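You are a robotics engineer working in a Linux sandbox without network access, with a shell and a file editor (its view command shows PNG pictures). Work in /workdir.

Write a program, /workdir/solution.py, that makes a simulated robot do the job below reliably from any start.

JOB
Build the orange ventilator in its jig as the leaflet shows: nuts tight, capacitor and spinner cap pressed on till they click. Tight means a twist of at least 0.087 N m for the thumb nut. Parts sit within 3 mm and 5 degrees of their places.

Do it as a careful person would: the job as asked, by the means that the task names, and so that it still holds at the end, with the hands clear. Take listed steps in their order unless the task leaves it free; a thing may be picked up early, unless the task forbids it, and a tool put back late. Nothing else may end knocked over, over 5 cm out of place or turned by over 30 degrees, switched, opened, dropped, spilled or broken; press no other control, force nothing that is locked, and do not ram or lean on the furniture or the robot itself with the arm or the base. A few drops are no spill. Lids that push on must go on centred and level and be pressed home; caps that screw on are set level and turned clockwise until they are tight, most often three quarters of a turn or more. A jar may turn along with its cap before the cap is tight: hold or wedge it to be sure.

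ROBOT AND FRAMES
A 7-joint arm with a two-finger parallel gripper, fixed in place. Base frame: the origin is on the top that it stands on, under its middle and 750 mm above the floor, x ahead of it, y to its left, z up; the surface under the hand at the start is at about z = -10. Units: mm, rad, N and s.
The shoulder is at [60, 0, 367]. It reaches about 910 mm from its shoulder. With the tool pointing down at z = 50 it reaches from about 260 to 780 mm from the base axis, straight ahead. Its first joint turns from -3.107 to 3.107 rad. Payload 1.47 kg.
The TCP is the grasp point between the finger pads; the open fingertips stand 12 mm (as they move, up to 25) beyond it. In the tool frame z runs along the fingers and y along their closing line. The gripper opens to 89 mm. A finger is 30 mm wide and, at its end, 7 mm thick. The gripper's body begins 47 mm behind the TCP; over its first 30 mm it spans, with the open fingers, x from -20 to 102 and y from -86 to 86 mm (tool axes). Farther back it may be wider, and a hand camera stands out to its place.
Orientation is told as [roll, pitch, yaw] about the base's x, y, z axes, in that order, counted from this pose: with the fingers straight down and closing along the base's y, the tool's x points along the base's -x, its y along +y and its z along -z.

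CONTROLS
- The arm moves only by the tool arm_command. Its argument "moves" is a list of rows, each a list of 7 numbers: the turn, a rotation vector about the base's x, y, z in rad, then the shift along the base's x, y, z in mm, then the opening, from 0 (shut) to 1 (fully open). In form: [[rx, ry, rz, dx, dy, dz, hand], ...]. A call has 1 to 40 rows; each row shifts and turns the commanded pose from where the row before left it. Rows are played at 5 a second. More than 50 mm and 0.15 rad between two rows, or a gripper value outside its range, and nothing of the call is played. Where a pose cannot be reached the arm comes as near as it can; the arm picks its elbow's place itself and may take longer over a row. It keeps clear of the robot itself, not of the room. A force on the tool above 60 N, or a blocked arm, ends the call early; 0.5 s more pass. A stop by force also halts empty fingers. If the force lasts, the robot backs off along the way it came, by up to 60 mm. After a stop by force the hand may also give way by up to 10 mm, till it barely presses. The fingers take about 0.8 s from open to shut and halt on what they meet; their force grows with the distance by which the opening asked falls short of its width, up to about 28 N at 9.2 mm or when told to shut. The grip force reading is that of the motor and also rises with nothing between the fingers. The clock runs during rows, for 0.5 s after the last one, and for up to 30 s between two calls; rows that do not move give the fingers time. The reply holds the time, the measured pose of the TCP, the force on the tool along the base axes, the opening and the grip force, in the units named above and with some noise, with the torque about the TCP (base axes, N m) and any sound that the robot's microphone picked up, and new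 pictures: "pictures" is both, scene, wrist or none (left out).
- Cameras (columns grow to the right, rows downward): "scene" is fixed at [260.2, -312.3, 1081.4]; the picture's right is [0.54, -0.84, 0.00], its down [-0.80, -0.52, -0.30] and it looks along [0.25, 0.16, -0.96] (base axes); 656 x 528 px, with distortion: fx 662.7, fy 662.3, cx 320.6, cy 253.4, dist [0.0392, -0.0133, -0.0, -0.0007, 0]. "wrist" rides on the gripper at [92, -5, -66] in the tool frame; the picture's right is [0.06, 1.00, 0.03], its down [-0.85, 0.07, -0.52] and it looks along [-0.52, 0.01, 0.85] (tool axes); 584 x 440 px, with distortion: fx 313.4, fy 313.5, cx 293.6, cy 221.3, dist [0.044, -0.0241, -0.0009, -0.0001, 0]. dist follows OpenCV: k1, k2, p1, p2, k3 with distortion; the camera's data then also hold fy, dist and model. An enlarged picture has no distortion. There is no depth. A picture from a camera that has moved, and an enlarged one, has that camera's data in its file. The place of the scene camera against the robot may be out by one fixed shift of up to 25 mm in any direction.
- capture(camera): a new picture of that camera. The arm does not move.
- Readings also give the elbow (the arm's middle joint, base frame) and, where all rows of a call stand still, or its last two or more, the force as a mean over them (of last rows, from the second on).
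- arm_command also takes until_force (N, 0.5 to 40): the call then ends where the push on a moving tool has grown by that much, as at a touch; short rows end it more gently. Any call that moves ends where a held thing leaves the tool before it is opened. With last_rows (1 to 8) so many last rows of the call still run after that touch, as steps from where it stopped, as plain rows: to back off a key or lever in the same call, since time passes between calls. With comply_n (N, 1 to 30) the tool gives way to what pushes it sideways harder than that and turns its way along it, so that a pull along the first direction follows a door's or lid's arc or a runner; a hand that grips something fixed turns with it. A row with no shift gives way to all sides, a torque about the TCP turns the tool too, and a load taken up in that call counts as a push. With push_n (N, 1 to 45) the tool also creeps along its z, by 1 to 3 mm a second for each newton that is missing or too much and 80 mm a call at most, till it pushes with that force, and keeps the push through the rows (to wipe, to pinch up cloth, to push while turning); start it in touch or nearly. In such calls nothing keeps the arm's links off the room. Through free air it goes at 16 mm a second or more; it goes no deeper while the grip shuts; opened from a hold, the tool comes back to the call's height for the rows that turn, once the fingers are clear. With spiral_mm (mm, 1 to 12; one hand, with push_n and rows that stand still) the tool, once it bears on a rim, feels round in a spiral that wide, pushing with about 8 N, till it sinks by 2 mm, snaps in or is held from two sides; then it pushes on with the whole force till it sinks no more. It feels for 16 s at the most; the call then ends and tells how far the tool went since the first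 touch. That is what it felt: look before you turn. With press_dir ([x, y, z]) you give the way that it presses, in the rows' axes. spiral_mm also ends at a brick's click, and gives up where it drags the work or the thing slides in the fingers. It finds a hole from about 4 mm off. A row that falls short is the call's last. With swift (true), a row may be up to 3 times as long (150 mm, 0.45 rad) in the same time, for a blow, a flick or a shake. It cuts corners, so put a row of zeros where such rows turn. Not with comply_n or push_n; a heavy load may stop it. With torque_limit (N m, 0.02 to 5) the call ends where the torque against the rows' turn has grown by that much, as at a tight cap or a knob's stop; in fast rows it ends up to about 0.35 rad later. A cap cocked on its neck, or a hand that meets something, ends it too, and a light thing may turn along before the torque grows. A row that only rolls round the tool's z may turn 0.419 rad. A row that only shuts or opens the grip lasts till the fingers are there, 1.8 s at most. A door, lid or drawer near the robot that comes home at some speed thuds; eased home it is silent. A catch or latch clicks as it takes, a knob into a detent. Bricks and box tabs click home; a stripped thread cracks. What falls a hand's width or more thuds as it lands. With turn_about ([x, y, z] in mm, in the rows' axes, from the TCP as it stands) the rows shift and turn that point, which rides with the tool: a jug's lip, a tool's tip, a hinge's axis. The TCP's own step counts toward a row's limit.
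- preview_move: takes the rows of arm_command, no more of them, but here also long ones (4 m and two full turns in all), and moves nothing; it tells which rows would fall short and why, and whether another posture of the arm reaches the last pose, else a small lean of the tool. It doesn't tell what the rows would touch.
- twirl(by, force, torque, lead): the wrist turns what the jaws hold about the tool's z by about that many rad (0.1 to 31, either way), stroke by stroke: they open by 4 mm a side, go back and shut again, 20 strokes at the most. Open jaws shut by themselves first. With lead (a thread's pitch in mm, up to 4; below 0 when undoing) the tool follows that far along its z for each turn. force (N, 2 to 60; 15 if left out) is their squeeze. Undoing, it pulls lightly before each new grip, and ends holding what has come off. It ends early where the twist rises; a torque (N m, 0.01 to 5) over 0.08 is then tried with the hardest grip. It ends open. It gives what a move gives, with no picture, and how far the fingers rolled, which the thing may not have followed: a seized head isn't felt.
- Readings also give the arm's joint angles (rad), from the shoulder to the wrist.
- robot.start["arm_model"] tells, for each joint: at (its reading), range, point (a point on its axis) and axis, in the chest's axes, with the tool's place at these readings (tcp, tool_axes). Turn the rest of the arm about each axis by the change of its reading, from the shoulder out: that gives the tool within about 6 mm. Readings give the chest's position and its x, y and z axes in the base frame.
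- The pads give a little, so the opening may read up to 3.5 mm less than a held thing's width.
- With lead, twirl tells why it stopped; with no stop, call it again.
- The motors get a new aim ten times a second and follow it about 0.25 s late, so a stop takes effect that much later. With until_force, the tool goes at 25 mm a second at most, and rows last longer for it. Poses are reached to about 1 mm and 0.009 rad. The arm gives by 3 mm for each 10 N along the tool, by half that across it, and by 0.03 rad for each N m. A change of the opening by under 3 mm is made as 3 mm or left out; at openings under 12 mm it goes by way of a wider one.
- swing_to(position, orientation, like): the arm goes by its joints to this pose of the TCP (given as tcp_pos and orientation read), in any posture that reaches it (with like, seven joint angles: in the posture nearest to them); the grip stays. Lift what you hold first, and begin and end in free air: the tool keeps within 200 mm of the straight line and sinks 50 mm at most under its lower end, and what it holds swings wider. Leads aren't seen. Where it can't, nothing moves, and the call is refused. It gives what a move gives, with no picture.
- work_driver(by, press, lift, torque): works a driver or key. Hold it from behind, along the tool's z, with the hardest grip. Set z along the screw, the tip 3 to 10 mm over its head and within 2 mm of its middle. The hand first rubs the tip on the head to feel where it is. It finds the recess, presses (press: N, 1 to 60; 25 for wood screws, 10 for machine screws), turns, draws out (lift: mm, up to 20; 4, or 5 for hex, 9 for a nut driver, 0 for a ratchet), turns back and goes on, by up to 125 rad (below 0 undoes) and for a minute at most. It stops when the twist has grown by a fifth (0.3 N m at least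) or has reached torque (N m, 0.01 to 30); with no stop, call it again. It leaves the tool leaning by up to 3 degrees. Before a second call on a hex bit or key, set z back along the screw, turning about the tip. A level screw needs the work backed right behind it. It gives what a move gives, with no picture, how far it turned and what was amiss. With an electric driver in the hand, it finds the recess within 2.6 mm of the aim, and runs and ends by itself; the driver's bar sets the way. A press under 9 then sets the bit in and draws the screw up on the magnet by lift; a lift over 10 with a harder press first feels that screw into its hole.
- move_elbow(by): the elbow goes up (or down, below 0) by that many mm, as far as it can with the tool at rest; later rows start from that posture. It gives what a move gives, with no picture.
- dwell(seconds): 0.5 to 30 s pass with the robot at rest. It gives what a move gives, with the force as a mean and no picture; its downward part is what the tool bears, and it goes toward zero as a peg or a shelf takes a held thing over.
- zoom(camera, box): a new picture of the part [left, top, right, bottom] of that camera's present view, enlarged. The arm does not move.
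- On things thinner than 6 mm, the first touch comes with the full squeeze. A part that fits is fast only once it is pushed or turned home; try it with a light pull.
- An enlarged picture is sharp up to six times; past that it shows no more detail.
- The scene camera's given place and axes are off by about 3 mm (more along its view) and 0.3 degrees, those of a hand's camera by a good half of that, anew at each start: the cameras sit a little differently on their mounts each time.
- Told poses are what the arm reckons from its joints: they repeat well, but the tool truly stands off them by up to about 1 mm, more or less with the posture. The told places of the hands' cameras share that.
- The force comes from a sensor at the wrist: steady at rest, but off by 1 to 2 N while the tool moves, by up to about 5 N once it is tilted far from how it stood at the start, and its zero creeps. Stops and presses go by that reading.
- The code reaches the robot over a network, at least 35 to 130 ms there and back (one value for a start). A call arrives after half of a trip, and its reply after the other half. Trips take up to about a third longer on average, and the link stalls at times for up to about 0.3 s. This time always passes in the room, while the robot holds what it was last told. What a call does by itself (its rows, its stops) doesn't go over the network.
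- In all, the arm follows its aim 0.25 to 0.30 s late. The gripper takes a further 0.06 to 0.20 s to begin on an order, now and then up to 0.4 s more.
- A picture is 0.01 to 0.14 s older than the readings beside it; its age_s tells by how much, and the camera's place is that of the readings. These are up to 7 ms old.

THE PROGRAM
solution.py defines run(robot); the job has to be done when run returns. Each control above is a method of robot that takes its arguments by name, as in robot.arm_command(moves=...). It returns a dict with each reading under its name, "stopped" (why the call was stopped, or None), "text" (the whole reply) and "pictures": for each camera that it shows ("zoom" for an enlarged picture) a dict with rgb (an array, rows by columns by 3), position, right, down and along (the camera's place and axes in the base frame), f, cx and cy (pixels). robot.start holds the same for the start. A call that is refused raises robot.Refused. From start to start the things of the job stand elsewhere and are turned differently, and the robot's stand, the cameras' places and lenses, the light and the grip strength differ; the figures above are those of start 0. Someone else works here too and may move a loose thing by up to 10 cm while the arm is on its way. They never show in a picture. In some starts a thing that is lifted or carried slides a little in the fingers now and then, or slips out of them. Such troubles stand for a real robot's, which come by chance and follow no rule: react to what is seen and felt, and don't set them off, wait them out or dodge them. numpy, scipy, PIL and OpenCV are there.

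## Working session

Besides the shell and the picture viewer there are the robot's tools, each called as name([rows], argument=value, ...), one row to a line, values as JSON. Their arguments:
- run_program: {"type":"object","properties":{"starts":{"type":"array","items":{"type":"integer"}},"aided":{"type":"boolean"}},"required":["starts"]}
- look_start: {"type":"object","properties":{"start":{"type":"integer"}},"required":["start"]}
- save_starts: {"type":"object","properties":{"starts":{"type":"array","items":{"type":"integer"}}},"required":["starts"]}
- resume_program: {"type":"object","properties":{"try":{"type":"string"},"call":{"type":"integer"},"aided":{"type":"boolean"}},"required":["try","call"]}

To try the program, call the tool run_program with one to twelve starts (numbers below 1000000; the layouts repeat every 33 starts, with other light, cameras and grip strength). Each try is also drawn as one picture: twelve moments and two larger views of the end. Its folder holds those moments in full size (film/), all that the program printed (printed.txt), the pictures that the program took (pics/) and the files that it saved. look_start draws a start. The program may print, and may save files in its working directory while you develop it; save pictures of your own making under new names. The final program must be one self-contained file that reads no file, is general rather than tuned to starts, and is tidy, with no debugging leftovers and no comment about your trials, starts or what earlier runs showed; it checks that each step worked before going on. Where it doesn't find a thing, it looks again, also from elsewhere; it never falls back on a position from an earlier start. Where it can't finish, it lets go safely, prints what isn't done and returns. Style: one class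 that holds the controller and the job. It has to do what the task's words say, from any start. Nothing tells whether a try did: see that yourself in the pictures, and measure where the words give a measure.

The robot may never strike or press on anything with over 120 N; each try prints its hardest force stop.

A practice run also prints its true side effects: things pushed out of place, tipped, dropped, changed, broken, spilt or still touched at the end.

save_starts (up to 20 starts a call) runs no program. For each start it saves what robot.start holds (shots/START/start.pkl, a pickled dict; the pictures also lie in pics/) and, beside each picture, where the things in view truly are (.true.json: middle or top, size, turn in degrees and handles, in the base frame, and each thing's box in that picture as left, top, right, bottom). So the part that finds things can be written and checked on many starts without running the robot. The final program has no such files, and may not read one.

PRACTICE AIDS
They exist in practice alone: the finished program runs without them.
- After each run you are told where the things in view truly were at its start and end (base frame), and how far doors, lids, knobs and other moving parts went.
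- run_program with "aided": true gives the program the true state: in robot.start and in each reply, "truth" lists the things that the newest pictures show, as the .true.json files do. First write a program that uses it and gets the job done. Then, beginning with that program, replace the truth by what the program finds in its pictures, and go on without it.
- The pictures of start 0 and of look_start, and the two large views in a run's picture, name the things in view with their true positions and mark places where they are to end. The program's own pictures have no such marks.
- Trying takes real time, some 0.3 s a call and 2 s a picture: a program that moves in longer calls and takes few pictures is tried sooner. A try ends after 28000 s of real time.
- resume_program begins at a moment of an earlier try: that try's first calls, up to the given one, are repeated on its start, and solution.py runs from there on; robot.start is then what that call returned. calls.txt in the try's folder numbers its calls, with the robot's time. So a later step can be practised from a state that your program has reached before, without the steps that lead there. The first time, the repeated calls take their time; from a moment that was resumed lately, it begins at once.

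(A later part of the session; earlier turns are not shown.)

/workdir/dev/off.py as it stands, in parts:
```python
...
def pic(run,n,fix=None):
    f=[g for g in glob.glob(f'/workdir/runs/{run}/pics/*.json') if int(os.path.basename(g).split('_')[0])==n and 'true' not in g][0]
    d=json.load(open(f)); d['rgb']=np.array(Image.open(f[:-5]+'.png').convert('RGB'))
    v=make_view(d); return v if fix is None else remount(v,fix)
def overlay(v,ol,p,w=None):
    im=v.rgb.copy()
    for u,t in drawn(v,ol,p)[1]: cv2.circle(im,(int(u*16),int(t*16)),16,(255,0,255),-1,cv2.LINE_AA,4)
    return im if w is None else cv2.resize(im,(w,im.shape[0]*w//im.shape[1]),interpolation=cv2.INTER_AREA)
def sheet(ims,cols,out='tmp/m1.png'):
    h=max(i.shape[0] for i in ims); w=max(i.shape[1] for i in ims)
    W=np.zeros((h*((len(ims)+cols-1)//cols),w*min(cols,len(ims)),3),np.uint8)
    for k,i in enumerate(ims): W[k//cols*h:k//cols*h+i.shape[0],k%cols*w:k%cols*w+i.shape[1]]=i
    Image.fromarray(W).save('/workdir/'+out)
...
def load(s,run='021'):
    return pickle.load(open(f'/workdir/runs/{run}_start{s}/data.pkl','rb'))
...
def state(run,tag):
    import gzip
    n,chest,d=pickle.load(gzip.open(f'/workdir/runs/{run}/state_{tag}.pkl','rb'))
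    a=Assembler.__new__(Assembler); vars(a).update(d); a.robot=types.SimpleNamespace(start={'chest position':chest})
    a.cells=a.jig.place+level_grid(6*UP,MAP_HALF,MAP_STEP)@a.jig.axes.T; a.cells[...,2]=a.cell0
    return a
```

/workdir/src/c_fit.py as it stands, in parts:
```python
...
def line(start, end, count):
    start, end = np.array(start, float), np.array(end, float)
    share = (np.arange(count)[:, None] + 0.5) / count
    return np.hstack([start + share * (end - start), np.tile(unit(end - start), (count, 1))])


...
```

```bash
cd /workdir && cat src/d_find.py | cut -c1-200; cat src/f_scan.py
```

```text
# ---------------------------------------------------------------- finding things

# The half widths of the patch that a part covers on the table, and how far its middle may lie from the patch's.
PATCHES = {"grommet": (2, 11, 7), "spacer": (2, 13, 9), "nut": (2, 14, 7), "bush": (2, 16, 9), "cap": (2, 20, 12),
           "capacitor": (2, 22, 15), "rotor": (7, 30, 15), "stator": (22, 56, 18), "front shell": (30, 56, 18),
           "impeller": (19, 42, 70)}


def jig_sightings(view, level):
    """Places where a red bowl stands on a warm-coloured plate, the likeliest first."""
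    step = 2.0
    grid = level_grid([400, -100, level], 700, step)
    pixels = project(view, grid)
    tone, seen = sample(tones(view), pixels), in_frame(view, pixels)
    red, warm = np.clip((tone[..., 1] - 0.3) / 0.25, 0, 1) * seen, (tone[..., 1] > 0.05) * seen

    def band(image, inner, outer):
        return (disc_mean(image, outer / step) * outer ** 2
                - disc_mean(image, inner / step) * inner ** 2) / (outer ** 2 - inner ** 2)

    bowl = band(red, 17, 46)
    score = (bowl - 0.5 * disc_mean(red, 11 / step) + 0.5 * band(warm, 48, 60) - 0.5 * band(warm, 95, 130)
             - 0.5 * band(red, 50, 58)) * (bowl > 0.5)
    found = []
    while score.max() > 0.2 and len(found) < 3:
        place = grid[np.unravel_index(score.argmax(), score.shape)]
        found.append(place)
        score[np.linalg.norm(grid - place, axis=-1) < 70] = 0
    return found


def pocket_bearing(view, centre, table):
    """The way from the jig's axis to the dark walls of the capacitor's pocket, and how dark they are."""
    corners = [point((POCKET_OUT + a * 10, b * 18.8), POCKET_TOP - 2) for a, b in ((-1, -1), (1, -1), (1, 1), (-1, 1))]
    walls = np.vstack([line(a, b, 12)[:, :3] for a, b in zip(corners, corners[1:] + corners[:1])])
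    floor = point((POCKET_OUT, 0), POCKET_FLOOR) + (walls - walls.mean(0)) * 0.5
    angles = np.radians(np.arange(0.0, 360.0, 1.0))
    poses = [make_pose(point(centre, table), angle) for angle in angles]
    wall_tone, floor_tone = (sample(tones(view), project(view, np.array([placed(p, part) for p in poses])))
                             for part in (walls, floor))
    score = np.minimum(floor_tone[..., 1], 0.8).mean(1) + (floor_tone - wall_tone)[..., :2].sum(-1).mean(1)
    return angles[score.argmax()], float(score.max())


def finger_mask(view, tcp, axes, gap):
    """The pixels of a wrist picture that the fingers cover."""
    mask = np.zeros(view.rgb.shape[:2], np.uint8)
    low, high, _ = hand_boxes(gap, gap)
    for least, most in zip(low[-6:], high[-6:]):
        corners = block(least - 4, most + 4, 500) @ axes.T + tcp
        cv2.fillConvexPoly(mask, cv2.convexHull(np.int32(np.clip(project(view, corners), -3000, 3000))), 1)
    return mask > 0


def bare_table(view, typical, hidden):
    """The pixels that show the table's own top, in light or in shadow."""
    tone = tones(view)
    ground = np.broadcast_to(np.float32(typical), tone.shape)
    for dark, tolerance, sigma in ((1.0, 0.16, 40), (0.8, 0.11, 20), (0.7, 0.10, 10)):
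        light, red, blue = np.moveaxis(tone - ground, -1, 0)
        like = (np.hypot(red, blue) < tolerance) & (light > -dark) & (light < 0.6 * dark) & ~hidden
        like = ndimage.binary_erosion(like, np.ones((3, 3))).astype(np.float32)
        weight = cv2.GaussianBlur(like, (0, 0), sigma)[..., None]
        ground = (cv2.GaussianBlur(tone * like[..., None], (0, 0), sigma) + 0.01 * ground) / (weight + 0.01)
    light, red, blue = np.moveaxis(tone - ground, -1, 0)
    bare = (np.hypot(red, blue) < 0.11) & (light > -0.7) & (light < 0.35) & ~hidden
    labels, _ = ndimage.label(ndimage.binary_erosion(bare))
    sizes = np.bincount(labels.ravel())
    return ndimage.binary_dilation((labels > 0) & (sizes[labels] > 0.15 * sizes[1:].max(initial=0)))


def lumps(covered):
    """The cells of a map in the middle of its covered patches, widest first, and each one's half width."""
    depth = ndimage.gaussian_filter(ndimage.distance_transform_edt(covered), 0.8) * MAP_STEP
    labels, count = ndimage.label((depth >= ndimage.maximum_filter(depth, 7)) & (depth > 2.8), np.ones((3, 3)))
    cells = np.round(ndimage.center_of_mass(labels > 0, labels, range(1, count + 1))).astype(int)
    return sorted(((depth[tuple(cell)], tuple(cell)) for cell in cells), reverse=True)


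def coloured_like(name, view, pose, table_tone):
    """Whether the picture has this part's colour where the part would be."""
    part = KINDS[name]
    inside = placed(pose, 0.85 * part.points + 0.15 * part.middle * UP)
    tone = sample(tones(view), project(view, inside))
    light, red, blue = np.percentile(tone[:, 0], 75) - table_tone[0], np.median(tone[:, 1]), np.percentile(tone[:, 2], 25)
    neutral = abs(red) < 0.3 and blue > -0.38
    return {"bush": red > 0.05 and blue < -0.35, "nut": red < 0.5 and blue < -0.2, "grommet": neutral and light < -0.2,
            "rotor": neutral and light < 0.6, "stator": red < 0.6 and blue < -0.25, "front shell": red > 0.6,
            "impeller": red < -0.25 and blue > -0.05}.get(name, neutral and light > 0.05)


def attitudes(name, tumbled):
    """The yaws and pitches in which a part is looked for; `tumbled` adds those after a fall."""
    def all_round(pitches, period, count):
        return [(period * k / count, pitch) for pitch in pitches for k in range(count)]

    if name == "capacitor":
        return all_round((-QUARTER, 0.0), np.pi, 18)
    if name == "rotor":
        return [(0.0, 0.0)] + all_round(ROTOR_PITCHES, 2 * np.pi, 72)
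    if name in ("front shell", "impeller"):
        return all_round((0.0,), QUARTER if name == "front shell" else 2 * np.pi / 3, 24)
    if name == "cap" and tumbled:
        return [(0.0, 0.0), (0.0, np.pi)] + all_round((QUARTER,), 2 * np.pi, 24)
    return [(0.0, 0.0)] + (all_round((QUARTER,), 2 * np.pi, 24) if tumbled else [])


def recognise(view, name, middle, scale, tumbled, search):
    """The pose near this point of the table in which the part best explains the view."""
    part, poses = KINDS[name], []
    for yaw, pitch in attitudes(name, tumbled):
        pose = resting(name, middle, scale, yaw, pitch)
        seen = placed(pose, part.middle * UP)
        pose.place += point(on_level(view, project(view, middle + 6 * UP), seen[2]) - seen, 0)
        poses.append(sweep(view, part.outline, pose, search))
    rough = max(poses, key=lambda pose: pose.match + 0.05 * pose.axes[2, 2])
    pose = fit([view], part.outline, rough, freedom(across=2, yaw=0.05, scale=0.01), (5, 3, 2))
    pose.match = (pose.match + rough.match) / 2
    return pose


def read_label(view, pose):
    """The capacitor's pose with x through its label and z toward the bold line, and whether the print was seen."""
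    def reversed_about(pose, axis):
        flipped = SimpleNamespace(**vars(pose))
        flipped.axes = pose.axes @ turn(np.pi * np.eye(3)[axis])
        flipped.place = pose.place + pose.scale * 12.2 * (pose.axes - flipped.axes)[:, 2]
        return flipped

    facing = unit(view.eye - pose.place) @ pose.axes[:, 0]
    if abs(facing) < 0.35:
        return pose, False
    pose = pose if facing > 0 else reversed_about(pose, 2)
    y, z = np.meshgrid(np.linspace(-13, 13, 105), np.linspace(21.5, 2.9, 76))
    light = sample(tones(view), project(view, placed(pose, np.stack([0 * y + 8.2, y, z], -1))))[..., 0].copy()
    ink = cv2.morphologyEx(light, cv2.MORPH_BLACKHAT, np.ones((13, 13), np.uint8))
    upper, lower = ink[:38].mean(), ink[38:].mean()
    if max(upper, lower) < 0.07:
        return reversed_about(pose, 2), False
    return (pose if upper > lower else reversed_about(pose, 0)), True


def make_thing(name, pose, sure=True):
    """A part on the table; `sure` tells whether it is known which way round it lies."""
    return SimpleNamespace(name=name, pose=pose, points=placed(pose, KINDS[name].points), sure=sure, missed=False, failed=[])

    # ------------------------------------------------------------ the table

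    def cell_of(self, places):
        """Rows and columns of the map at these places."""
        local = ((places - self.jig.place) @ self.jig.axes)[..., 1::-1]
        cells = np.clip(np.round((local + MAP_HALF) / MAP_STEP).astype(int), 0, len(self.cells) - 1)
        return cells[..., 0], cells[..., 1]

    def shade(self, view, points, margin):
        """The cells of the map that these points cover, as seen in the view."""
        mask = np.zeros(self.bare.shape, np.float32)
        mask[self.cell_of(view.eye + (points - view.eye) * (view.eye[2] - self.cells[0, 0, 2]) / (view.eye[2] - points[:, 2:]))] = 1
        return disc_mean(mask, margin / MAP_STEP) > 1e-3

    def scan(self, target, height=400.0, turned=0.0, tumbled=()):
        """Looks down on the table about this place, and brings the map and the list of things up to date."""
        self.opening = FULL_GAP
        self.look_down(target, height, bearing(-self.jig.axes[:, 0]) + turned)
        view = self.picture()
        hidden = finger_mask(view, self.tcp, self.axes, self.gap)
        pixels = project(view, self.cells)
        seen = in_frame(view, pixels, 3) & (sample(np.uint8(hidden), pixels) == 0)
        if self.table_tone is None:
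            local = (self.cells - self.jig.place) @ self.jig.axes
            about = seen & (local[..., 0] > -100) & (np.abs(np.linalg.norm(local, axis=-1) - 170) < 70)
            self.table_tone = np.median(sample(tones(view), pixels)[about], 0)
        bare = seen & (sample(np.float32(bare_table(view, self.table_tone, hidden)), pixels) > 0.5)
        self.doubt(view, bare)
        known = ~seen | self.shade(view, np.vstack(self.built + [thing.points for thing in self.things]), 5)
        for size, cell in lumps(~bare):
            place = self.cells[cell]
            if not known[cell] and size < 56 and apart(place, view.eye) < 0.85 * height and apart(place, SHOULDER) < 880:
                thing = self.identify(point(place, self.table), size, tumbled)
                self.things.append(thing)
                known |= self.shade(view, thing.points, 5)
        parts = self.shade(view, np.vstack(self.built + [thing.points for thing in self.things if thing.name]), 9)
        self.seen |= seen
        self.bare |= bare | (seen & parts)
        self.clutter = self.clutter_points()

    def doubt(self, view, bare):
        """Where bare table shows in place of a thing, forgets it, or ranks it last if it is a part."""
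        for thing in self.things:
            body = ndimage.binary_erosion(self.shade(view, thing.points, 4), iterations=3)
            thing.missed = body.any() and bare[body].mean() > 0.5
        self.things = [thing for thing in self.things if thing.name or not thing.missed]

    def identify(self, middle, size, tumbled):
        """The part that makes a patch of this half width on the table; a thing without a name if it is none."""
        view, found = self.close_up(middle, 110 if size > 18 else 80), []
        for name, (least, most, search) in PATCHES.items():
            if self.loose[name] and least < size < most:
                pose = recognise(view, name, middle, self.scale, name in tumbled, search)
                pose.match -= 0.0 if coloured_like(name, view, pose, self.table_tone) else 0.15
                if pose.match > 0.64:
                    found.append(make_thing(name, pose))
        if not found:
            return SimpleNamespace(name=None, points=middle + column(size, 0, min(45, 3 * size)))
        thing = max(found, key=lambda thing: thing.pose.match)
        if thing.name == "capacitor":
            thing = make_thing(thing.name, *read_label(view, thing.pose))
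        twins = [other for other in self.things if other.name in (None, thing.name)
                 and apart(other.points.mean(0), thing.points.mean(0)) < KINDS[thing.name].radius]
        self.things = [other for other in self.things if not any(other is twin for twin in twins)]
        return max([thing] + [twin for twin in twins if twin.name], key=lambda thing: thing.pose.match)

    def clutter_points(self):
        """Points on what covers the table besides the parts; a large thing behind the jig rises like the leaflet."""
        covered, (rows, columns) = ~self.bare, np.indices(self.bare.shape)
        large = cv2.morphologyEx(np.uint8(covered), cv2.MORPH_OPEN, np.ones((65, 65), np.uint8)) > 0
        front = np.minimum.accumulate(np.where(covered, len(covered) - 1, columns)[:, ::-1], axis=1)[:, ::-1]
        depth = (front - columns) * MAP_STEP
        rising = large & (front < len(covered) / 2) & self.seen[rows, front - 8] & (depth < 280)
        heights = np.where(rising, np.minimum(2 * depth, 280), 45 * (self.seen & ndimage.binary_opening(covered)))
        heights, cells = ndimage.maximum_filter(heights, 2)[::3, ::3], self.cells[::3, ::3] - 6 * UP
        lowest = ndimage.minimum_filter(heights, 3)
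        walls = [cells[(lowest < z - 12) & (z < heights)] + z * UP for z in range(13, 280, 9)]
        return np.vstack(walls + [cells[heights > 0] + heights[heights > 0, None] * UP, STAND])

    def obstacles(self, but=None):
        """Points on all that the hand has to keep clear of."""
        return np.vstack([self.clutter] + self.built + [thing.points for thing in self.things if thing is not but])

    def named(self, name):
        return [thing for thing in self.things if thing.name == name]

    def survey(self):
        """Maps the table round the jig and finds the parts on it."""
        self.cells = self.jig.place + level_grid(6 * UP, MAP_HALF, MAP_STEP) @ self.jig.axes.T
        self.bare, self.seen = np.zeros((2, *self.cells.shape[:2]), bool)
        self.built = [placed(self.jig, JIG_POINTS)]
        for aside in (0, 300, -300):
            self.scan(placed(self.jig, (40, aside, 0)), 480)
        if not self.named("rotor"):
            self.search("rotor")

    def search(self, name):
        """Looks for a part from more and more places, first where it was last met."""
        places = [(150, 0), (0, 200), (0, -200), (220, 250), (220, -250), (-60, 0), (-60, 400), (-60, -400), (380, 0)]
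        views = [(placed(self.jig, point(xy, 0)), turned) for turned in (1.2, -1.2) for xy in places]
        if name in self.last_met:
            views = [(self.last_met[name], 0.0), (self.last_met[name], 2.0)] + views
        for target, turned in views:
            self.things = [thing for thing in self.things if thing.name or apart(thing.points[0], target) > 260]
            self.scan(target, 400, turned, tumbled=(name,))
            if self.named(name):
                return
        raise Trouble(f"no {name} was found", final=True)

    def free_spots(self, radius):
        """Places well within reach with the most room round them, the best first."""
        covered = ~self.bare
        covered[self.cell_of(self.obstacles())] = True
        room = ndimage.distance_transform_edt(~covered) * MAP_STEP
        reach = np.linalg.norm(self.cells[..., :2] - SHOULDER, axis=-1)
        merit = (np.minimum(room, radius + 110) - np.maximum(np.abs(reach - 450) - 90, 0)
                 - 0.04 * np.linalg.norm(self.cells - self.tcp, axis=-1))
        merit[(room < radius + 20) | (np.abs(reach - 470) > 190)] = -np.inf
        spots = []
        while len(spots) < 6 and merit.max() > -np.inf:
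            spots.append(point(self.cells[np.unravel_index(merit.argmax(), merit.shape)], self.table))
            merit[np.linalg.norm(self.cells - spots[-1], axis=-1) < 60] = -np.inf
        return spots

    def feel_table(self):
        """Touches the table with the fingertips, which puts its height and the camera's mount right."""
        poses = [(spot + tip_reach(20) * UP, tool_axes(side)) for spot in self.free_spots(20)[:2] for side in SIDES[::3]]
        place, axes = poses[self.roomiest(poses, 20, 20)[0]]
        self.opening = 20.0
        self.travel(place + 14 * UP, axes)
        if not self.move(place - 8 * UP, step=1.5, until_force=2.5):
            raise Trouble("the table was not felt")
        error = self.tcp[2] - tip_reach(self.gap) - self.table
        self.mount_fix[:3] -= error * self.lens_axes[2]
        self.table += error
        for pose in [self.jig] + [thing.pose for thing in self.things if thing.name]:
            pose.place[2] += error
```

```bash
cd /workdir && cat src/g_handle.py src/h_job.py; cat dev/harness.py dev/t1.py dev/build.sh dev/lg.sh
```

```text
    # ------------------------------------------------------------ taking parts

    def grasp_pose(self, pose, way):
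        """The tool's pose for this grip on a part in this pose."""
        side, low = bearing(pose.axes[:, 1]) + way.offset, 1 if way.lean >= 0 else -1
        axes = tool_axes(side, way.lean)
        corner = point(placed(pose, way.spot), self.table + way.tips * self.scale) + low * way.past * heading(side)
        return corner - 15 * low * axes[:, 0] - tip_reach(way.width * self.scale) * axes[:, 2], axes

    def best_grip(self, thing):
        """The grip on this part that is within reach, leaves most room and needs least handling, and its cost."""
        best, least = None, np.inf
        ways = grips(thing.name, thing.pose, thing.sure)
        for width in {way.width for way in ways}:
            alike = [way for way in ways if way.width == width]
            extra = np.array([way.cost + 0.5 * sum(np.exp(-abs(wrap(way.offset - bad.offset)) - abs(way.lean - bad.lean))
                                                   for bad in thing.failed) for way in alike])
            index, cost = self.roomiest([self.grasp_pose(thing.pose, way) for way in alike],
                                        min(FULL_GAP, width * self.scale + 12), width * self.scale, extra, thing)
            if cost < least:
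                best, least = alike[index], cost
        return best, least

    def view_of(self, outline, pose, margin):
        return self.close_up(placed(pose, outline((self.wrist_view().eye - pose.place) @ pose.axes / pose.scale)[:, :3]), margin)

    def measure(self, thing):
        """Finds a part's pose anew from close by; tells whether it lies as it was thought to."""
        part, was = KINDS[thing.name], thing.pose
        view = self.view_of(part.outline, was, 14)
        pose = fit([view], part.outline, was, freedom(across=3, yaw=0.1, scale=0.02), search=10)
        if pose.match < 0.45:
            self.things = [other for other in self.things if other is not thing]
            raise Trouble(f"the {thing.name} is not where it was")
        if not thing.sure:
            pose, thing.sure = read_label(view, pose)
        pose.match = max(pose.match, was.match)
        thing.pose, thing.points, thing.missed = pose, placed(pose, part.points), False
        return apart(pose.place, was.place) < 6 and np.linalg.norm(turn_vector(pose.axes @ was.axes.T)) < 0.3

    def grip(self, opening):
        self.opening = opening
        self.play(self.still(1))

    def lower(self, place, force, step=5.0):
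        """Goes down to the place slowly, taking out what the tool stands aside; tells whether it met something."""
        return self.play(self.rows_to(point(place, self.tcp[2] - 1), self.aim_axes) + self.rows_to(place, self.aim_axes, step),
                         until_force=force)

    def take(self, thing):
        """Picks a part up off the table; gives the grip that it is held by."""
        part = KINDS[thing.name]
        for _ in range(3):
            way = self.best_grip(thing)[0]
            if way is None:
                raise Trouble(f"the {thing.name} is out of reach")
            width, rise = way.width * self.scale, (thing.points[:, 2].max() - self.table - way.tips + 8) * UP
            place, axes = self.grasp_pose(thing.pose, way)
            self.opening = min(FULL_GAP, width + 40)
            self.travel(place + rise + 30 * UP, axes)
            if self.measure(thing):
                break
        else:
            raise Trouble(f"the {thing.name} was not made out")
        thing.failed.append(way)
        place, axes = self.grasp_pose(thing.pose, way)
        self.opening = min(FULL_GAP, width + 12)
        self.move(place + rise, axes, rest=2)
        if self.lower(place, 4.0) and self.tcp[2] > place[2] + 1.5:
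            raise Trouble(f"the fingers met something over the {thing.name}")
        self.grip(0.0)
        if not width - 4.5 < self.gap < width + 2:
            raise Trouble(f"the fingers did not close on the {thing.name}")
        pose = fit([self.view_of(part.outline, thing.pose, 6)], part.outline, thing.pose, freedom(across=1, yaw=0.03, scale=0.01))
        self.things = [other for other in self.things if other is not thing]
        self.hold(thing.name, pose)
        self.move(self.aim + 15 * UP, step=8.0, rest=0)
        return way

    # ------------------------------------------------------------ a part in the hand

    def hold(self, name, pose):
        """Notes a part's pose in the tool's frame."""
        self.held = SimpleNamespace(name=name, place=(pose.place - self.tcp) @ self.axes, axes=self.axes.T @ pose.axes,
                                    scale=pose.scale, gap=self.gap)

    def held_pose(self):
        held = self.held
        return SimpleNamespace(place=self.tcp + self.axes @ held.place, axes=self.axes @ held.axes, scale=held.scale, match=0.0)

    def tool_for(self, pose):
        """The tool's pose that gives the held part this pose."""
        axes = pose.axes @ self.held.axes.T
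        return pose.place - axes @ self.held.place, axes

    def check_load(self):
        """Looks whether the part has slid in the fingers, and notes how it sits then."""
        part, pose = KINDS[self.held.name], self.held_pose()
        view, (x, y, z) = self.view_of(part.outline, pose, 10), self.axes.T
        steady = fit([view], part.outline, pose, freedom(across=0.05), (3, 2))
        slips = [[*x * 1.5, 0, 0, 0, 0], [*y * 0.2, 0, 0, 0, 0], [*UP * 4, 0, 0, 0, 0], [0, 0, 0, *y * 0.03, 0]]
        slid = fit([view], part.outline, pose, slips, (14, 10, 7, 5, 3, 2), search=8)
        if slid.match > steady.match + 0.15:
            self.hold(self.held.name, slid)

    def let_go(self, rise=25.0):
        gap, self.held = self.held.gap, None
        self.grip(min(FULL_GAP, gap + 8))
        self.move(self.aim + rise * UP, step=10.0, rest=0)

    def set_down(self, pitch):
        """Puts the held part on a free spot of the table, tipped by this much, where it is easy to take again."""
        name, best, least = self.held.name, None, np.inf
        yaw = bearing(self.held_pose().axes[:, 1]) - QUARTER
        for spot in self.free_spots(KINDS[name].radius)[:3]:
            poses = [resting(name, spot, self.held.scale, yaw + turned, pitch) for turned in SIDES[::2]]
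            extra = 0.02 * np.abs(wrap(SIDES[::2]))
            if name in ("rotor", "capacitor") or abs(pitch) > 0.5:
                extra += [min(self.best_grip(make_thing(name, pose))[1], 9) for pose in poses]
            index, cost = self.roomiest([self.tool_for(pose) for pose in poses], self.gap + 8, self.gap, extra)
            if cost < least - 0.1:
                best, least = poses[index], cost
        if best is None:
            raise Trouble(f"there is no room to put the {name} down", final=True)
        place, axes = self.tool_for(best)
        self.travel(place + 18 * UP, axes)
        self.check_load()
        place, axes = self.tool_for(best)
        self.move(place + 12 * UP, axes)
        self.lower(place - 5 * UP, 2.5, step=2.5)
        best.match, self.last_met[name] = 1.5, best.place
        self.things.append(make_thing(name, best, sure=name != "capacitor"))
        self.let_go()

    def likeliest(self, name):
        """The part of this kind to go for: one that was just handled, else the most clearly seen."""
        if not self.named(name):
            self.search(name)
        return max(self.named(name), key=lambda thing: thing.pose.match - 0.3 * thing.missed - 0.2 * len(thing.failed))

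    def fetch(self, name):
        """Takes a part of this kind in a grip that it can be put in with, after standing it up or moving it if need be."""
        self.last_met[name] = self.likeliest(name).pose.place
        self.scan(self.last_met[name], 360, tumbled=(name,))
        for _ in range(6):
            way = self.take(self.likeliest(name))
            if way.pitch is None:
                return
            self.set_down(way.pitch)
        raise Trouble(f"the {name} could not be taken as it has to be")

    # ------------------------------------------------------------ putting parts in

    def foot_height(self):
        return (self.held_pose().place[2] - self.table) / self.scale

    def seated(self, step, height, yaw=0.0):
        """The pose of a part at this height over its seat, turned so against the jig."""
        return make_pose(placed(self.jig, point(step.place, height)), bearing(self.jig.axes[:, 0]) + yaw, self.scale)

    def sight_seat(self, step):
        """Puts the jig's place right by what shows of the seat from here; the shell has some play in the jig."""
        mark = shifted(self.jig, np.r_[step.lift * self.scale * UP, 0, 0, 0, 0])
        seen = fit([self.view_of(step.mark, mark, 6)], step.mark, mark, freedom(across=1.5), (7, 5, 3, 2), search=3)
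        if seen.match > 0.33:
            self.jig.place += seen.place - mark.place

    def put(self, step):
        """Lowers the held part into its seat, trying round about where it lands on a rim; gives its turn against the jig."""
        yaws = step.yaws or SIDES + bearing(self.held_pose().axes[:, 1]) - QUARTER - side_of(self.axes)
        end = step.home + step.drop
        index = self.roomiest([self.tool_for(self.seated(step, end, yaw)) for yaw in yaws], self.gap + 8, self.gap)[0]
        if index is None:
            raise Trouble(f"the {step.name} cannot be put in with this grip")
        yaw = yaws[index]
        self.travel(*self.tool_for(self.seated(step, step.entry + 18, yaw)))
        self.check_load()
        self.sight_seat(step)
        self.move(*self.tool_for(self.seated(step, step.entry + 4, yaw)), step=10, rest=2)
        for k, (radius, angle) in enumerate(PROBES):
            turned = yaw + (0.025 * (0, 1, -1)[k % 3] if step.yaws else 0)
            place, axes = self.tool_for(self.seated(step, end - (0 if step.drop else 4), turned))
            if k:
                self.move(self.aim + 4 * UP, axes, rest=0)
            self.lower(place + radius * heading(angle), step.force, step=2.5)
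            if self.foot_height() < end + 2:
                return yaw
        self.move(self.aim + (step.entry + 18 - self.foot_height()) * self.scale * UP, step=8)
        raise Trouble(f"the {step.name} does not go into its seat")

    # ------------------------------------------------------------ the job

    def seen_seated(self, step, yaw):
        """The part's pose in its seat as the wrist camera sees it from here."""
        part, pose = KINDS[step.name], self.seated(step, step.home, yaw)
        return fit([self.view_of(part.outline, pose, 8)], part.outline, pose, freedom(across=0.5, up=3))

    def tighten(self, step):
        """Runs the nut in the fingers down its stud till it is tight."""
        self.held = None
        for _ in range(6):
            self.note(self.robot.twirl(by=31, force=15, torque=0.16, lead=0.7))
            self.opening = self.gap
            if "torque" in (self.reply["stopped"] or "") or "rose to the torque" in self.reply["text"]:
                self.move(self.aim + 25 * UP, step=10.0, rest=0)
                return
        raise Trouble("a nut does not come tight")

    def press(self, step, yaw):
        """Presses the part straight down with the shut fingertips, harder and harder, till it clicks."""
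        top = self.seated(step, step.home + KINDS[step.name].height).place + tip_reach(0) * UP
        poses = [(top, tool_axes(bearing(self.jig.axes[:, 0]) + side)) for side in SIDES[::6]]
        axes = poses[self.roomiest(poses, 0, 0)[0]][1]
        self.move(self.aim + max(top[2] + 10 - self.tcp[2], 0) * UP, rest=0)
        self.grip(0.0)
        self.travel(top + 10 * UP, axes)
        self.lower(top - 6 * UP, 2.0, step=2.5)
        rest, depth, clicked = self.force, 0.0, False
        while not clicked and depth < 24 and self.force[2] - rest[2] < 50:
            self.play([[0, 0, 0, *(0.25 * (self.force - rest)[:2]), -2.0, 0]] + self.still(2))
            depth, clicked = depth + 2.0, "heard" in self.reply["text"]
        self.move(self.aim + (depth + 25) * UP, step=10)
        self.grip(50.0)
        if not clicked:
            raise Trouble(f"the {step.name} does not click")

    def do(self, step):
        self.fetch(step.name)
        yaw = self.put(step)
        if step.name == "nut":
            self.tighten(step)
        else:
            self.let_go()
        if step.name in ("capacitor", "cap"):
            self.press(step, yaw)
        self.seen_seated(step, yaw)
        self.loose[step.name] -= 1
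        self.built.append(placed(self.seated(step, step.home, yaw), KINDS[step.name].points))

    def recover(self):
        """Frees the hand after a step went wrong."""
        self.move(self.aim + 30 * UP, step=10)
        if self.held:
            self.set_down(0.0)
        self.grip(FULL_GAP)

    def attempt(self, action, *arguments, tries=5):
        for left in reversed(range(tries)):
            try:
                return action(*arguments)
            except Trouble as trouble:
                print(trouble)
                if trouble.final or not left:
                    raise
                self.recover()


# ================= dev harness
import pickle, traceback, os, re, sys
np.set_printoptions(precision=2, suppress=True, linewidth=200)
LOG = open('log.txt', 'w')
def log(*a):
    print(*a, file=LOG, flush=True)
CUR = []
TRUTH = {}
NAMES = {'bronze bush': 'bush', 'wound stator': 'stator', 'motor rotor': 'rotor', 'nylon spacer': 'spacer', 'front shell': 'front shell', 'black grommet': 'grommet', 'fan impeller': 'impeller', 'thumb nut': 'nut', 'run capacitor': 'capacitor', 'spinner cap': 'cap'}
_note = Assembler.note
def note(self, reply):
    CUR[:] = [self]; return _note(self, reply)
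Assembler.note = note
def err(r):
    if not CUR: return ''
    a = CUR[0]; ax = Rotation.from_euler('xyz', r['orientation']).as_matrix() @ TOOL_DOWN
    return f" e{(r['tcp_pos'] - a.aim).round(1).tolist()} r{(turn_vector(ax @ a.aim_axes.T) * 1e3).round().astype(int).tolist()}".replace(', ', ',')
class Counting:
    def __init__(s, robot, n=0, chest=None):
        s._r, s.n, s.start, s.Refused = robot, n, robot.start, robot.Refused
    def __getattr__(s, name):
        f = getattr(s._r, name)
        def call(**k):
            s.n += 1
            try:
                r = f(**k)
            except s._r.Refused as e:
                log(f'#{s.n} {name} REFUSED', str(e)[:200]); raise
            if name in ('zoom', 'capture'): TRUTH['last'] = r.get('truth')
            else:
                extra = [l for l in r['text'].split('\n') if not re.match(r'(time|tcp_pos|orientation|wrist_force|ft_torque|finger_gap|grip_force|joint angles|elbow|chest|joints allow|mean force|truth)', l)]
                o = {a: b for a, b in k.items() if a not in ('moves', 'position', 'orientation', 'like', 'press_dir')}
                log(f"#{s.n} t{r['time']:.0f} {name[:5]}{len(k.get('moves', []))} {o or ''} p{r['tcp_pos']}{err(r)} F{r['wrist_force']} gap{r['finger_gap']} gf{r['grip_force']} q3={r['joint angles'][2]:.1f}", ' | '.join(extra)[:400])
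            return r
        return call
_fit = fit
FITS = [0]
def snap(rgb, w=420):
    FITS[0] += 1
    cv2.imwrite(f'f{FITS[0]:03d}.jpg', cv2.resize(rgb, (w, rgb.shape[0] * w // rgb.shape[1]), interpolation=cv2.INTER_AREA)[..., ::-1]); return FITS[0]
def fit(views, outline, pose, *a, **k):
    r = _fit(views, outline, pose, *a, **k)
    who = sys._getframe(1).f_code.co_name
    if who == 'recognise': return r
    im = views[0].rgb.copy()
    for u, v in drawn(views[0], outline, r)[1]:
        cv2.circle(im, (int(u * 16), int(v * 16)), 20, (255, 0, 255), -1, cv2.LINE_AA, 4)
    n = snap(im); t = ''
    name = [k for k, v in KINDS.items() if v.outline is outline]
    try:
        c = placed(r, KINDS[name[0]].height / 2 * UP); L = TRUTH['last']; L = L['things'] if isinstance(L, dict) else L
        x = min([x for x in L if NAMES.get(x['name']) == name[0]], key=lambda x: np.linalg.norm(x['centre'] - c))
        t = f"true-est {(x['centre'] - c).round(1)} tilt {x['tilt']} foot {x['foot_top_z'][0]}"
    except Exception: pass
    log(f'  f{n} {who} {name[0] if name else ""} m{r.match:.2f} at {r.place} moved {r.place - pose.place} turn {np.degrees(turn_vector(r.axes @ pose.axes.T)).round(1)} s{r.scale:.3f} {t}')
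    return r
def traced(name, after=None, before=None):
    f = getattr(Assembler, name)
    def g(self, *a, **k):
        if before: log(before(self, *a, **k))
        r = f(self, *a, **k)
        if after: log(after(self, r, *a, **k))
        return r
    setattr(Assembler, name, g)
def things_text(a):
    return ' '.join(f"{t.name}({t.points.mean(0)[0]:.0f},{t.points.mean(0)[1]:.0f}{',p%.0f' % np.degrees(pitch_of(t.pose.axes)) if t.name and abs(pitch_of(t.pose.axes)) > .3 else ''})" for t in a.things)
traced('identify', lambda a, r, m, size, t: f"  id size {size:.0f} at {m[:2]} -> {r.name} {r.pose.match if r.name else 0:.2f}")
traced('survey', lambda a, r: '  things ' + things_text(a))
traced('take', lambda a, w, t: f"  took {t.name} off {np.degrees(wrap(w.offset)):.0f} lean {w.lean:.2f} tips {w.tips:.1f} pitch {w.pitch} gap {a.gap} held {a.held.place}")
traced('put', lambda a, r, s: f"  put {s.name} foot {a.foot_height():.1f} (home {s.home}) aside {(a.held_pose().place - a.seated(s, 0).place)[:2]}")
traced('feel_table', lambda a, r: f"  table {a.table:.2f} scale {a.scale:.3f} fix {a.mount_fix}")
traced('do', before=lambda a, s: f"== STEP {[k for k, x in enumerate(STEPS) if x is s][0]} {s.name}")
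_T = Trouble.__init__
def _Ti(self, text, final=False):
    log('  !! TROUBLE', text); _T(self, text, final)
Trouble.__init__ = _Ti
def lean_views(x):
    if isinstance(x, SimpleNamespace) and hasattr(x, 'tones'): x.tones = None; x.edges = {}
    elif isinstance(x, dict): [lean_views(v) for v in x.values()]
    elif isinstance(x, (list, tuple)): [lean_views(v) for v in x]
    return x
def save_state(a, tag):
    d = {k: v for k, v in vars(a).items() if k not in ('robot', 'reply', 'cells') and not callable(v)}
    d['clutter'] = np.float32(d['clutter']); d['cell0'] = None if a.cells is None else a.cells[0, 0, 2]
    import gzip; pickle.dump((a.robot.n, a.robot.start['chest position'], lean_views(d)), gzip.open(f'state_{tag}.pkl', 'wb'))
    log(f'== state {tag} at call {a.robot.n}')
def load_state(robot, path):
    import gzip; n, chest, d = pickle.load(gzip.open(path, 'rb'))
    a = Assembler.__new__(Assembler); vars(a).update(d)
    a.robot = Counting(robot, n); a.reply = robot.start; CUR[:] = [a]
    a.cells = a.jig.place + level_grid(6 * UP, MAP_HALF, MAP_STEP) @ a.jig.axes.T; a.cells[..., 2] = a.cell0
    return a
def guarded(f):
    def run(robot):
        try:
            f(robot)
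        except Exception:
            log(traceback.format_exc()); print(traceback.format_exc()[-500:])
    return run
def peek(a, z=60, side=2, half=75):
    a.opening = 89; a.look_at(a.jig.place + z * UP, 230, bearing(a.jig.place[:2] - SHOULDER) + side); v = a.close_up(a.jig.place + z * UP, half)
    log('  peek f%d' % snap(v.rgb, 600)); return v
def prepare(robot):
    a = Assembler(Counting(robot)); a.attempt(a.find_jig); a.attempt(a.survey); a.attempt(a.feel_table); save_state(a, 0); return a
def steps(a, which):
    for k in which:
        a.attempt(a.do, STEPS[k]); save_state(a, k + 1)
@guarded
def run(robot):
    a = prepare(robot)
    steps(a, [0]); peek(a, 40, 2.0, 70)
    steps(a, range(1, 11)); peek(a)
    steps(a, [15]); peek(a, 110)
    steps(a, [16]); peek(a, 110)
#!/bin/bash
cd /workdir; cat src/*.py "$@" > solution.py; python3 -m py_compile solution.py
#!/bin/bash
# compact log: lg.sh RUN WIDTH FROM TO
sed -e 's/stops so far: [0-9]*, the hardest at [0-9]* N[ |]*//' runs/$1/log.txt | grep -vE "^#[0-9]+ t[0-9]+ (arm_c[0-9]+|swing0) +(\{'until_force': 4.0\} )?p.* F\[-?[01]\.[0-9], -?[01]\.[0-9], -?[0-9]\.[0-9]\] gap[0-9.]+ gf[0-9.-]+ q3=[-0-9.]+ *$" | sed -n "/${3:-.}/,/${4:-NEVER}/p" | sed -e 's/the force on the tool changed by as much as was asked.*lies[^|]*/F/' -e "s/{'until_force': /{uf/" -e 's/  */ /g' -e 's/ turn \[ *-\?0\. -\?0\. -\?0\. *\]//' -e 's/ at \[[^]]*\]//' -e 's/, /,/g' -e 's/ r\[[^]]*\]//' -e 's/ gf[-0-9.]*//' -e 's/ s[01]\.[0-9]*//' -e 's/true-est/T/' -e 's/ tilt 0//' -e 's/ foot -\?[0-9.]*$//' -e 's/ moved//' -e 's/stopped in row/st/' -e 's/arm_c/c/' -e 's/ q3=-\?0\.[0-3]//' -e 's/^ //' | cut -c1-${2:-200}
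```

```bash
cd /workdir && cat dev/off.py dev/mont.py dev/dry.py; ls runs | tail -8; ls runs/026_start8 | head -20; ls runs/026_start8/pics | head -20; python3 -c "
import json,glob
d=json.load(open(sorted(glob.glob('shots/8/pics/*scene*.true.json')+glob.glob('shots/8/*scene*.true.json'))[0]))
for t in (d['things'] if isinstance(d,dict) else d): print({k:v for k,v in t.items() if k!='box'})
" | cut -c1-260
```

```text
import sys,pickle,glob,os,types,numpy as np
src=''.join(open(f).read() for f in sorted(glob.glob('/workdir/src/*.py')))
exec(src)
np.set_printoptions(precision=2, suppress=True, linewidth=160)
def fake(s):
    st=pickle.load(open(f'/workdir/shots/{s}/start.pkl','rb'))
    return Assembler(types.SimpleNamespace(start=st))
import json
from PIL import Image
from scipy.optimize import least_squares
def pic(run,n,fix=None):
    f=[g for g in glob.glob(f'/workdir/runs/{run}/pics/*.json') if int(os.path.basename(g).split('_')[0])==n and 'true' not in g][0]
    d=json.load(open(f)); d['rgb']=np.array(Image.open(f[:-5]+'.png').convert('RGB'))
    v=make_view(d); return v if fix is None else remount(v,fix)
def overlay(v,ol,p,w=None):
    im=v.rgb.copy()
    for u,t in drawn(v,ol,p)[1]: cv2.circle(im,(int(u*16),int(t*16)),16,(255,0,255),-1,cv2.LINE_AA,4)
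    return im if w is None else cv2.resize(im,(w,im.shape[0]*w//im.shape[1]),interpolation=cv2.INTER_AREA)
def sheet(ims,cols,out='tmp/m1.png'):
    h=max(i.shape[0] for i in ims); w=max(i.shape[1] for i in ims)
    W=np.zeros((h*((len(ims)+cols-1)//cols),w*min(cols,len(ims)),3),np.uint8)
    for k,i in enumerate(ims): W[k//cols*h:k//cols*h+i.shape[0],k%cols*w:k%cols*w+i.shape[1]]=i
    Image.fromarray(W).save('/workdir/'+out)
def dims(views,make,d0,poses,sig=1.5,reaches=(14,10,7,5,3,2,2),yaw=False):
    d0=np.array(d0,float); n=len(d0); x=np.zeros(n+3*len(views))
    def st(x,i): return make(*(d0+x[:n])),shifted(poses[i],np.r_[x[n+3*i:n+3*i+2],0,0,0,x[n+3*i+2]*.02*yaw,0])
    for reach in reaches:
        M=[]
        for i,v in enumerate(views):
            ol,p=st(x,i); eye=(v.eye-p.place)@p.axes/p.scale
            e=ol(eye); px=project(v,placed(p,e[:,:3])); al=project(v,placed(p,e[:,:3]+.05*e[:,3:]))-px; nr=unit(al[:,::-1]*[1,-1]+1e-12)
            off,ok=edge_offsets(v,px,nr,reach); ok&=in_frame(v,px,2); M.append((eye,px+off[:,None]*nr,nr,ok))
        def res(x):
            R=[x/sig*.3]
            for i,(v,(eye,seen,nr,ok)) in enumerate(zip(views,M)):
                ol,p=st(x,i); e=ol(eye)
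                R.append(((project(v,placed(p,e[:,:3]))-seen)*nr).sum(1)[ok] if len(e)==len(seen) else np.full(ok.sum(),50.))
            return np.concatenate(R)
        x=least_squares(res,x,loss='cauchy',f_scale=max(.6,reach/5),diff_step=None,x_scale=1).x
    print('dims',d0+x[:n],'shifts',x[n:].round(1),'inliers',(np.abs(res(x))<1.2).mean().round(2))
    return [overlay(v,*st(x,i),380) for i,v in enumerate(views)]
def joint(items,d0,pose,sig,mount=(2,2,2,.003,.003,.003),reaches=(12,9,7,5,3,2,2),zsig=0):
    d0=np.array(d0,float); n=len(d0); sg=np.r_[sig,2,2,zsig,.02,mount]; x=np.zeros(len(sg))
    def st(x):
        y=x*sg; return d0+y[:n],shifted(pose,np.r_[y[n:n+3],0,0,y[n+3],0]),y[n+4:]
    for reach in reaches:
        M=[]; d,p,fx=st(x)
        for v,make in items:
            tones(v); w=remount(v,fx); eye=(w.eye-p.place)@p.axes/p.scale
            e=make(d)(eye); px=project(w,placed(p,e[:,:3])); al=project(w,placed(p,e[:,:3]+.05*e[:,3:]))-px; nr=unit(al[:,::-1]*[1,-1]+1e-12)
            k=max(1,v.focal[0]/np.linalg.norm(v.eye-p.place-60*UP)/5)
            off,ok=edge_offsets(w,px,nr,reach*k); ok&=in_frame(w,px,2); M.append((eye,px+off[:,None]*nr,nr,ok,k))
        def res(x):
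            d,p,fx=st(x)
            return np.concatenate([x]+[((project(remount(v,fx),placed(p,make(d)(eye)[:,:3]))-seen)*nr).sum(1)[ok]/k for (v,make),(eye,seen,nr,ok,k) in zip(items,M)])
        x=least_squares(res,x,loss='cauchy',f_scale=max(.6,reach/5)).x
    d,p,fx=st(x); print('dims',d,'place',p.place,'fix',fx[:3],fx[3:]*1e3,'inl',(np.abs(res(x))<1.2).mean().round(2))
    return [overlay(remount(v,fx),make(d),p,380) for v,make in items]
NAMES = {'bronze bush': 'bush', 'wound stator': 'stator', 'motor rotor': 'rotor', 'nylon spacer': 'spacer', 'front shell': 'front shell', 'black grommet': 'grommet', 'fan impeller': 'impeller', 'thumb nut': 'nut', 'run capacitor': 'capacitor', 'spinner cap': 'cap'}
def truth(s):
    return [dict(t,name=NAMES[t['name']]) for t in json.load(open(f'/workdir/shots/{s}/pics/000_scene.true.json'))['things']]
def load(s,run='021'):
    return pickle.load(open(f'/workdir/runs/{run}_start{s}/data.pkl','rb'))
def patch(v,place,half,n=64):
    c=project(v,place); k=half*v.focal[0]/((place-v.eye)@v.axes[:,2])
    M=np.float32([[n/2/k,0,n/2-c[0]*n/2/k],[0,n/2/k,n/2-c[1]*n/2/k]])
    return cv2.warpAffine(cv2.GaussianBlur(v.rgb,(0,0),max(.3,k/n*.8)),M,(n,n))
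def state(run,tag):
    import gzip
    n,chest,d=pickle.load(gzip.open(f'/workdir/runs/{run}/state_{tag}.pkl','rb'))
    a=Assembler.__new__(Assembler); vars(a).update(d); a.robot=types.SimpleNamespace(start={'chest position':chest})
    a.cells=a.jig.place+level_grid(6*UP,MAP_HALF,MAP_STEP)@a.jig.axes.T; a.cells[...,2]=a.cell0
    return a
import sys,glob
from PIL import Image, ImageDraw
def mont(fs,out,cols=3,w=None):
    ims=[Image.open(f).convert('RGB') for f in fs]
    if w: ims=[im.resize((w,int(im.height*w/im.width)),Image.LANCZOS) for im in ims]
    cw=max(i.width for i in ims); ch=max(i.height for i in ims)
    W=Image.new('RGB',(cw*min(cols,len(ims)),ch*((len(ims)+cols-1)//cols)))
    for i,(im,f) in enumerate(zip(ims,fs)):
        ImageDraw.Draw(im).text((3,3),f.split('/')[-1][:-4],fill=(255,255,0))
        W.paste(im,((i%cols)*cw,(i//cols)*ch))
    W.save(out)
if __name__=='__main__':
    mont(sys.argv[3:],'tmp/m1.png',int(sys.argv[1]),int(sys.argv[2]) or None)
# dry run: ideal arm, survey from recorded pictures, then fits that always agree -> catches Python errors
exec(open('/workdir/dev/replay.py').read())
r=Replay('023_start0',0); a=Assembler(r); a.find_jig()

a.survey()
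last=r.last
r.pic=lambda key: {'pictures':{key:dict(json.load(open(last)),rgb=np.zeros((440,584,3),np.uint8))}}
def fit(views,outline,pose,*x,**k):
    p=shifted(pose,np.zeros(7)); p.match=.9; return p
def read_label(v,p): return p,True
Assembler.scan=lambda s,t,h,*x,**k: s.look_down(t,h,0)
AC=r.arm_command
def ac(moves,**k):
    out=AC(moves); out['text']='heard: snap'
    if moves[-1][6]==0 and W: out['finger_gap']=W[0]
    assert all(np.linalg.norm(m[3:6])<=50 and np.linalg.norm(m[:3])<=.15 for m in moves)
    return out
r.arm_command=ac; W=[]
r.twirl=lambda **k: dict(r.r,text='rose to the torque')
BG=Assembler.best_grip
def bg(s,t):
    w,c=BG(s,t)
    if w and any(t is x for x in s.things): W[:]=[w.width*s.scale]; print('  grip',t.name,round(np.degrees(wrap(w.offset))),round(w.lean,2),w.pitch,round(c,2))
    return w,c
Assembler.best_grip=bg
for st in STEPS: a.do(st)
021_start8
022_start0
022_start8
023_start0
024_start0
025_start0
026_start0
026_start8
calls.txt
f001.jpg
f002.jpg
f003.jpg
f004.jpg
f005.jpg
f006.jpg
f007.jpg
f008.jpg
f009.jpg
f010.jpg
f011.jpg
f012.jpg
f013.jpg
f014.jpg
f015.jpg
f016.jpg
f017.jpg
f018.jpg
f019.jpg
000_scene.json
000_scene.png
000_wrist.json
000_wrist.png
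006_wrist.json
006_wrist.png
007_zoom.json
007_zoom.png
012_zoom.json
012_zoom.png
017_zoom.json
017_zoom.png
022_zoom.json
022_zoom.png
027_zoom.json
027_zoom.png
033_wrist.json
033_wrist.png
034_zoom.json
034_zoom.png
{'name': 'bronze bush', 'centre': [389.0, 134.0, 0.0], 'size': [22.0, 22.0, 14.0], 'yaw': -103.0, 'tilt': 0, 'foot_top_z': [-7.0, 6.0]}
{'name': 'bronze bush', 'centre': [648.0, 105.0, 0.0], 'size': [22.0, 22.0, 14.0], 'yaw': -39.0, 'tilt': 0, 'foot_top_z': [-7.0, 6.0]}
{'name': 'wound stator', 'centre': [358.0, 209.0, 11.0], 'size': [89.0, 89.0, 37.0], 'yaw': -16.0, 'tilt': 0, 'foot_top_z': [-7.0, 30.0]}
{'name': 'motor rotor', 'centre': [272.0, 409.0, 8.0], 'size': [43.0, 43.0, 124.0], 'yaw': -8.0, 'tilt': 102, 'foot_top_z': [-30.0, 45.0]}
{'name': 'nylon spacer', 'centre': [220.0, 180.0, -1.0], 'size': [18.0, 18.0, 12.0], 'yaw': 128.0, 'tilt': 0, 'foot_top_z': [-7.0, 5.0]}
{'name': 'front shell', 'centre': [389.0, 330.0, 17.0], 'size': [102.0, 102.0, 48.0], 'yaw': -5.0, 'tilt': 0, 'foot_top_z': [-7.0, 41.0]}
{'name': 'black grommet', 'centre': [811.0, 37.0, -2.0], 'size': [15.0, 15.0, 10.0], 'yaw': 148.0, 'tilt': 0, 'foot_top_z': [-7.0, 2.0]}
{'name': 'black grommet', 'centre': [516.0, 65.0, -2.0], 'size': [15.0, 15.0, 10.0], 'yaw': 165.0, 'tilt': 0, 'foot_top_z': [-7.0, 2.0]}
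{'name': 'black grommet', 'centre': [599.0, 211.0, -2.0], 'size': [15.0, 15.0, 10.0], 'yaw': -156.0, 'tilt': 0, 'foot_top_z': [-7.0, 2.0]}
{'name': 'black grommet', 'centre': [623.0, -28.0, -2.0], 'size': [15.0, 15.0, 10.0], 'yaw': -173.0, 'tilt': 0, 'foot_top_z': [-7.0, 2.0]}
{'name': 'fan impeller', 'centre': [752.0, 269.0, 3.0], 'size': [173.0, 170.0, 22.0], 'yaw': -14.0, 'tilt': 0, 'foot_top_z': [-7.0, 14.0]}
{'name': 'thumb nut', 'centre': [717.0, -1.0, -1.0], 'size': [18.0, 18.0, 13.0], 'yaw': -20.0, 'tilt': 0, 'foot_top_z': [-7.0, 5.0]}
{'name': 'thumb nut', 'centre': [681.0, 93.0, -1.0], 'size': [18.0, 18.0, 13.0], 'yaw': 163.0, 'tilt': 0, 'foot_top_z': [-7.0, 5.0]}
{'name': 'thumb nut', 'centre': [649.0, 142.0, -1.0], 'size': [18.0, 18.0, 13.0], 'yaw': 1.0, 'tilt': 0, 'foot_top_z': [-7.0, 5.0]}
{'name': 'thumb nut', 'centre': [279.0, 56.0, -1.0], 'size': [18.0, 18.0, 13.0], 'yaw': 28.0, 'tilt': 0, 'foot_top_z': [-7.0, 5.0]}
{'name': 'run capacitor', 'centre': [457.0, 81.0, 2.0], 'size': [35.0, 18.0, 26.0], 'yaw': -1.0, 'tilt': 90, 'foot_top_z': [-7.0, 10.0]}
```

```bash
cd /workdir && cat > tmp/p1.py <<'E'
exec(open('/workdir/dev/off.py').read())
ims=[]
for run in ('026_start8',):
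    a=state(run,'0'); print(a.jig.place,a.scale,a.table)
    for n in (6,12,27,33):
        try: v=pic(run,n,a.mount_fix)
        except Exception as e: print(n,e); continue
        def ol(eye):
            E=[]
            for z in (0,12):
                c=[(62*x,62*y,z) for x,y in ((-1,-1),(1,-1),(1,1),(-1,1))]
                E+=[line(p,q,20) for p,q in zip(c,c[1:]+c[:1])]
            return np.vstack(E)
        ims.append(overlay(v,ol,a.jig,584))
sheet(ims,2)
E
python3 tmp/p1.py
```

```text
[517.43 207.68  -7.37] 1.0428621143554244 -7.366634971709537
```

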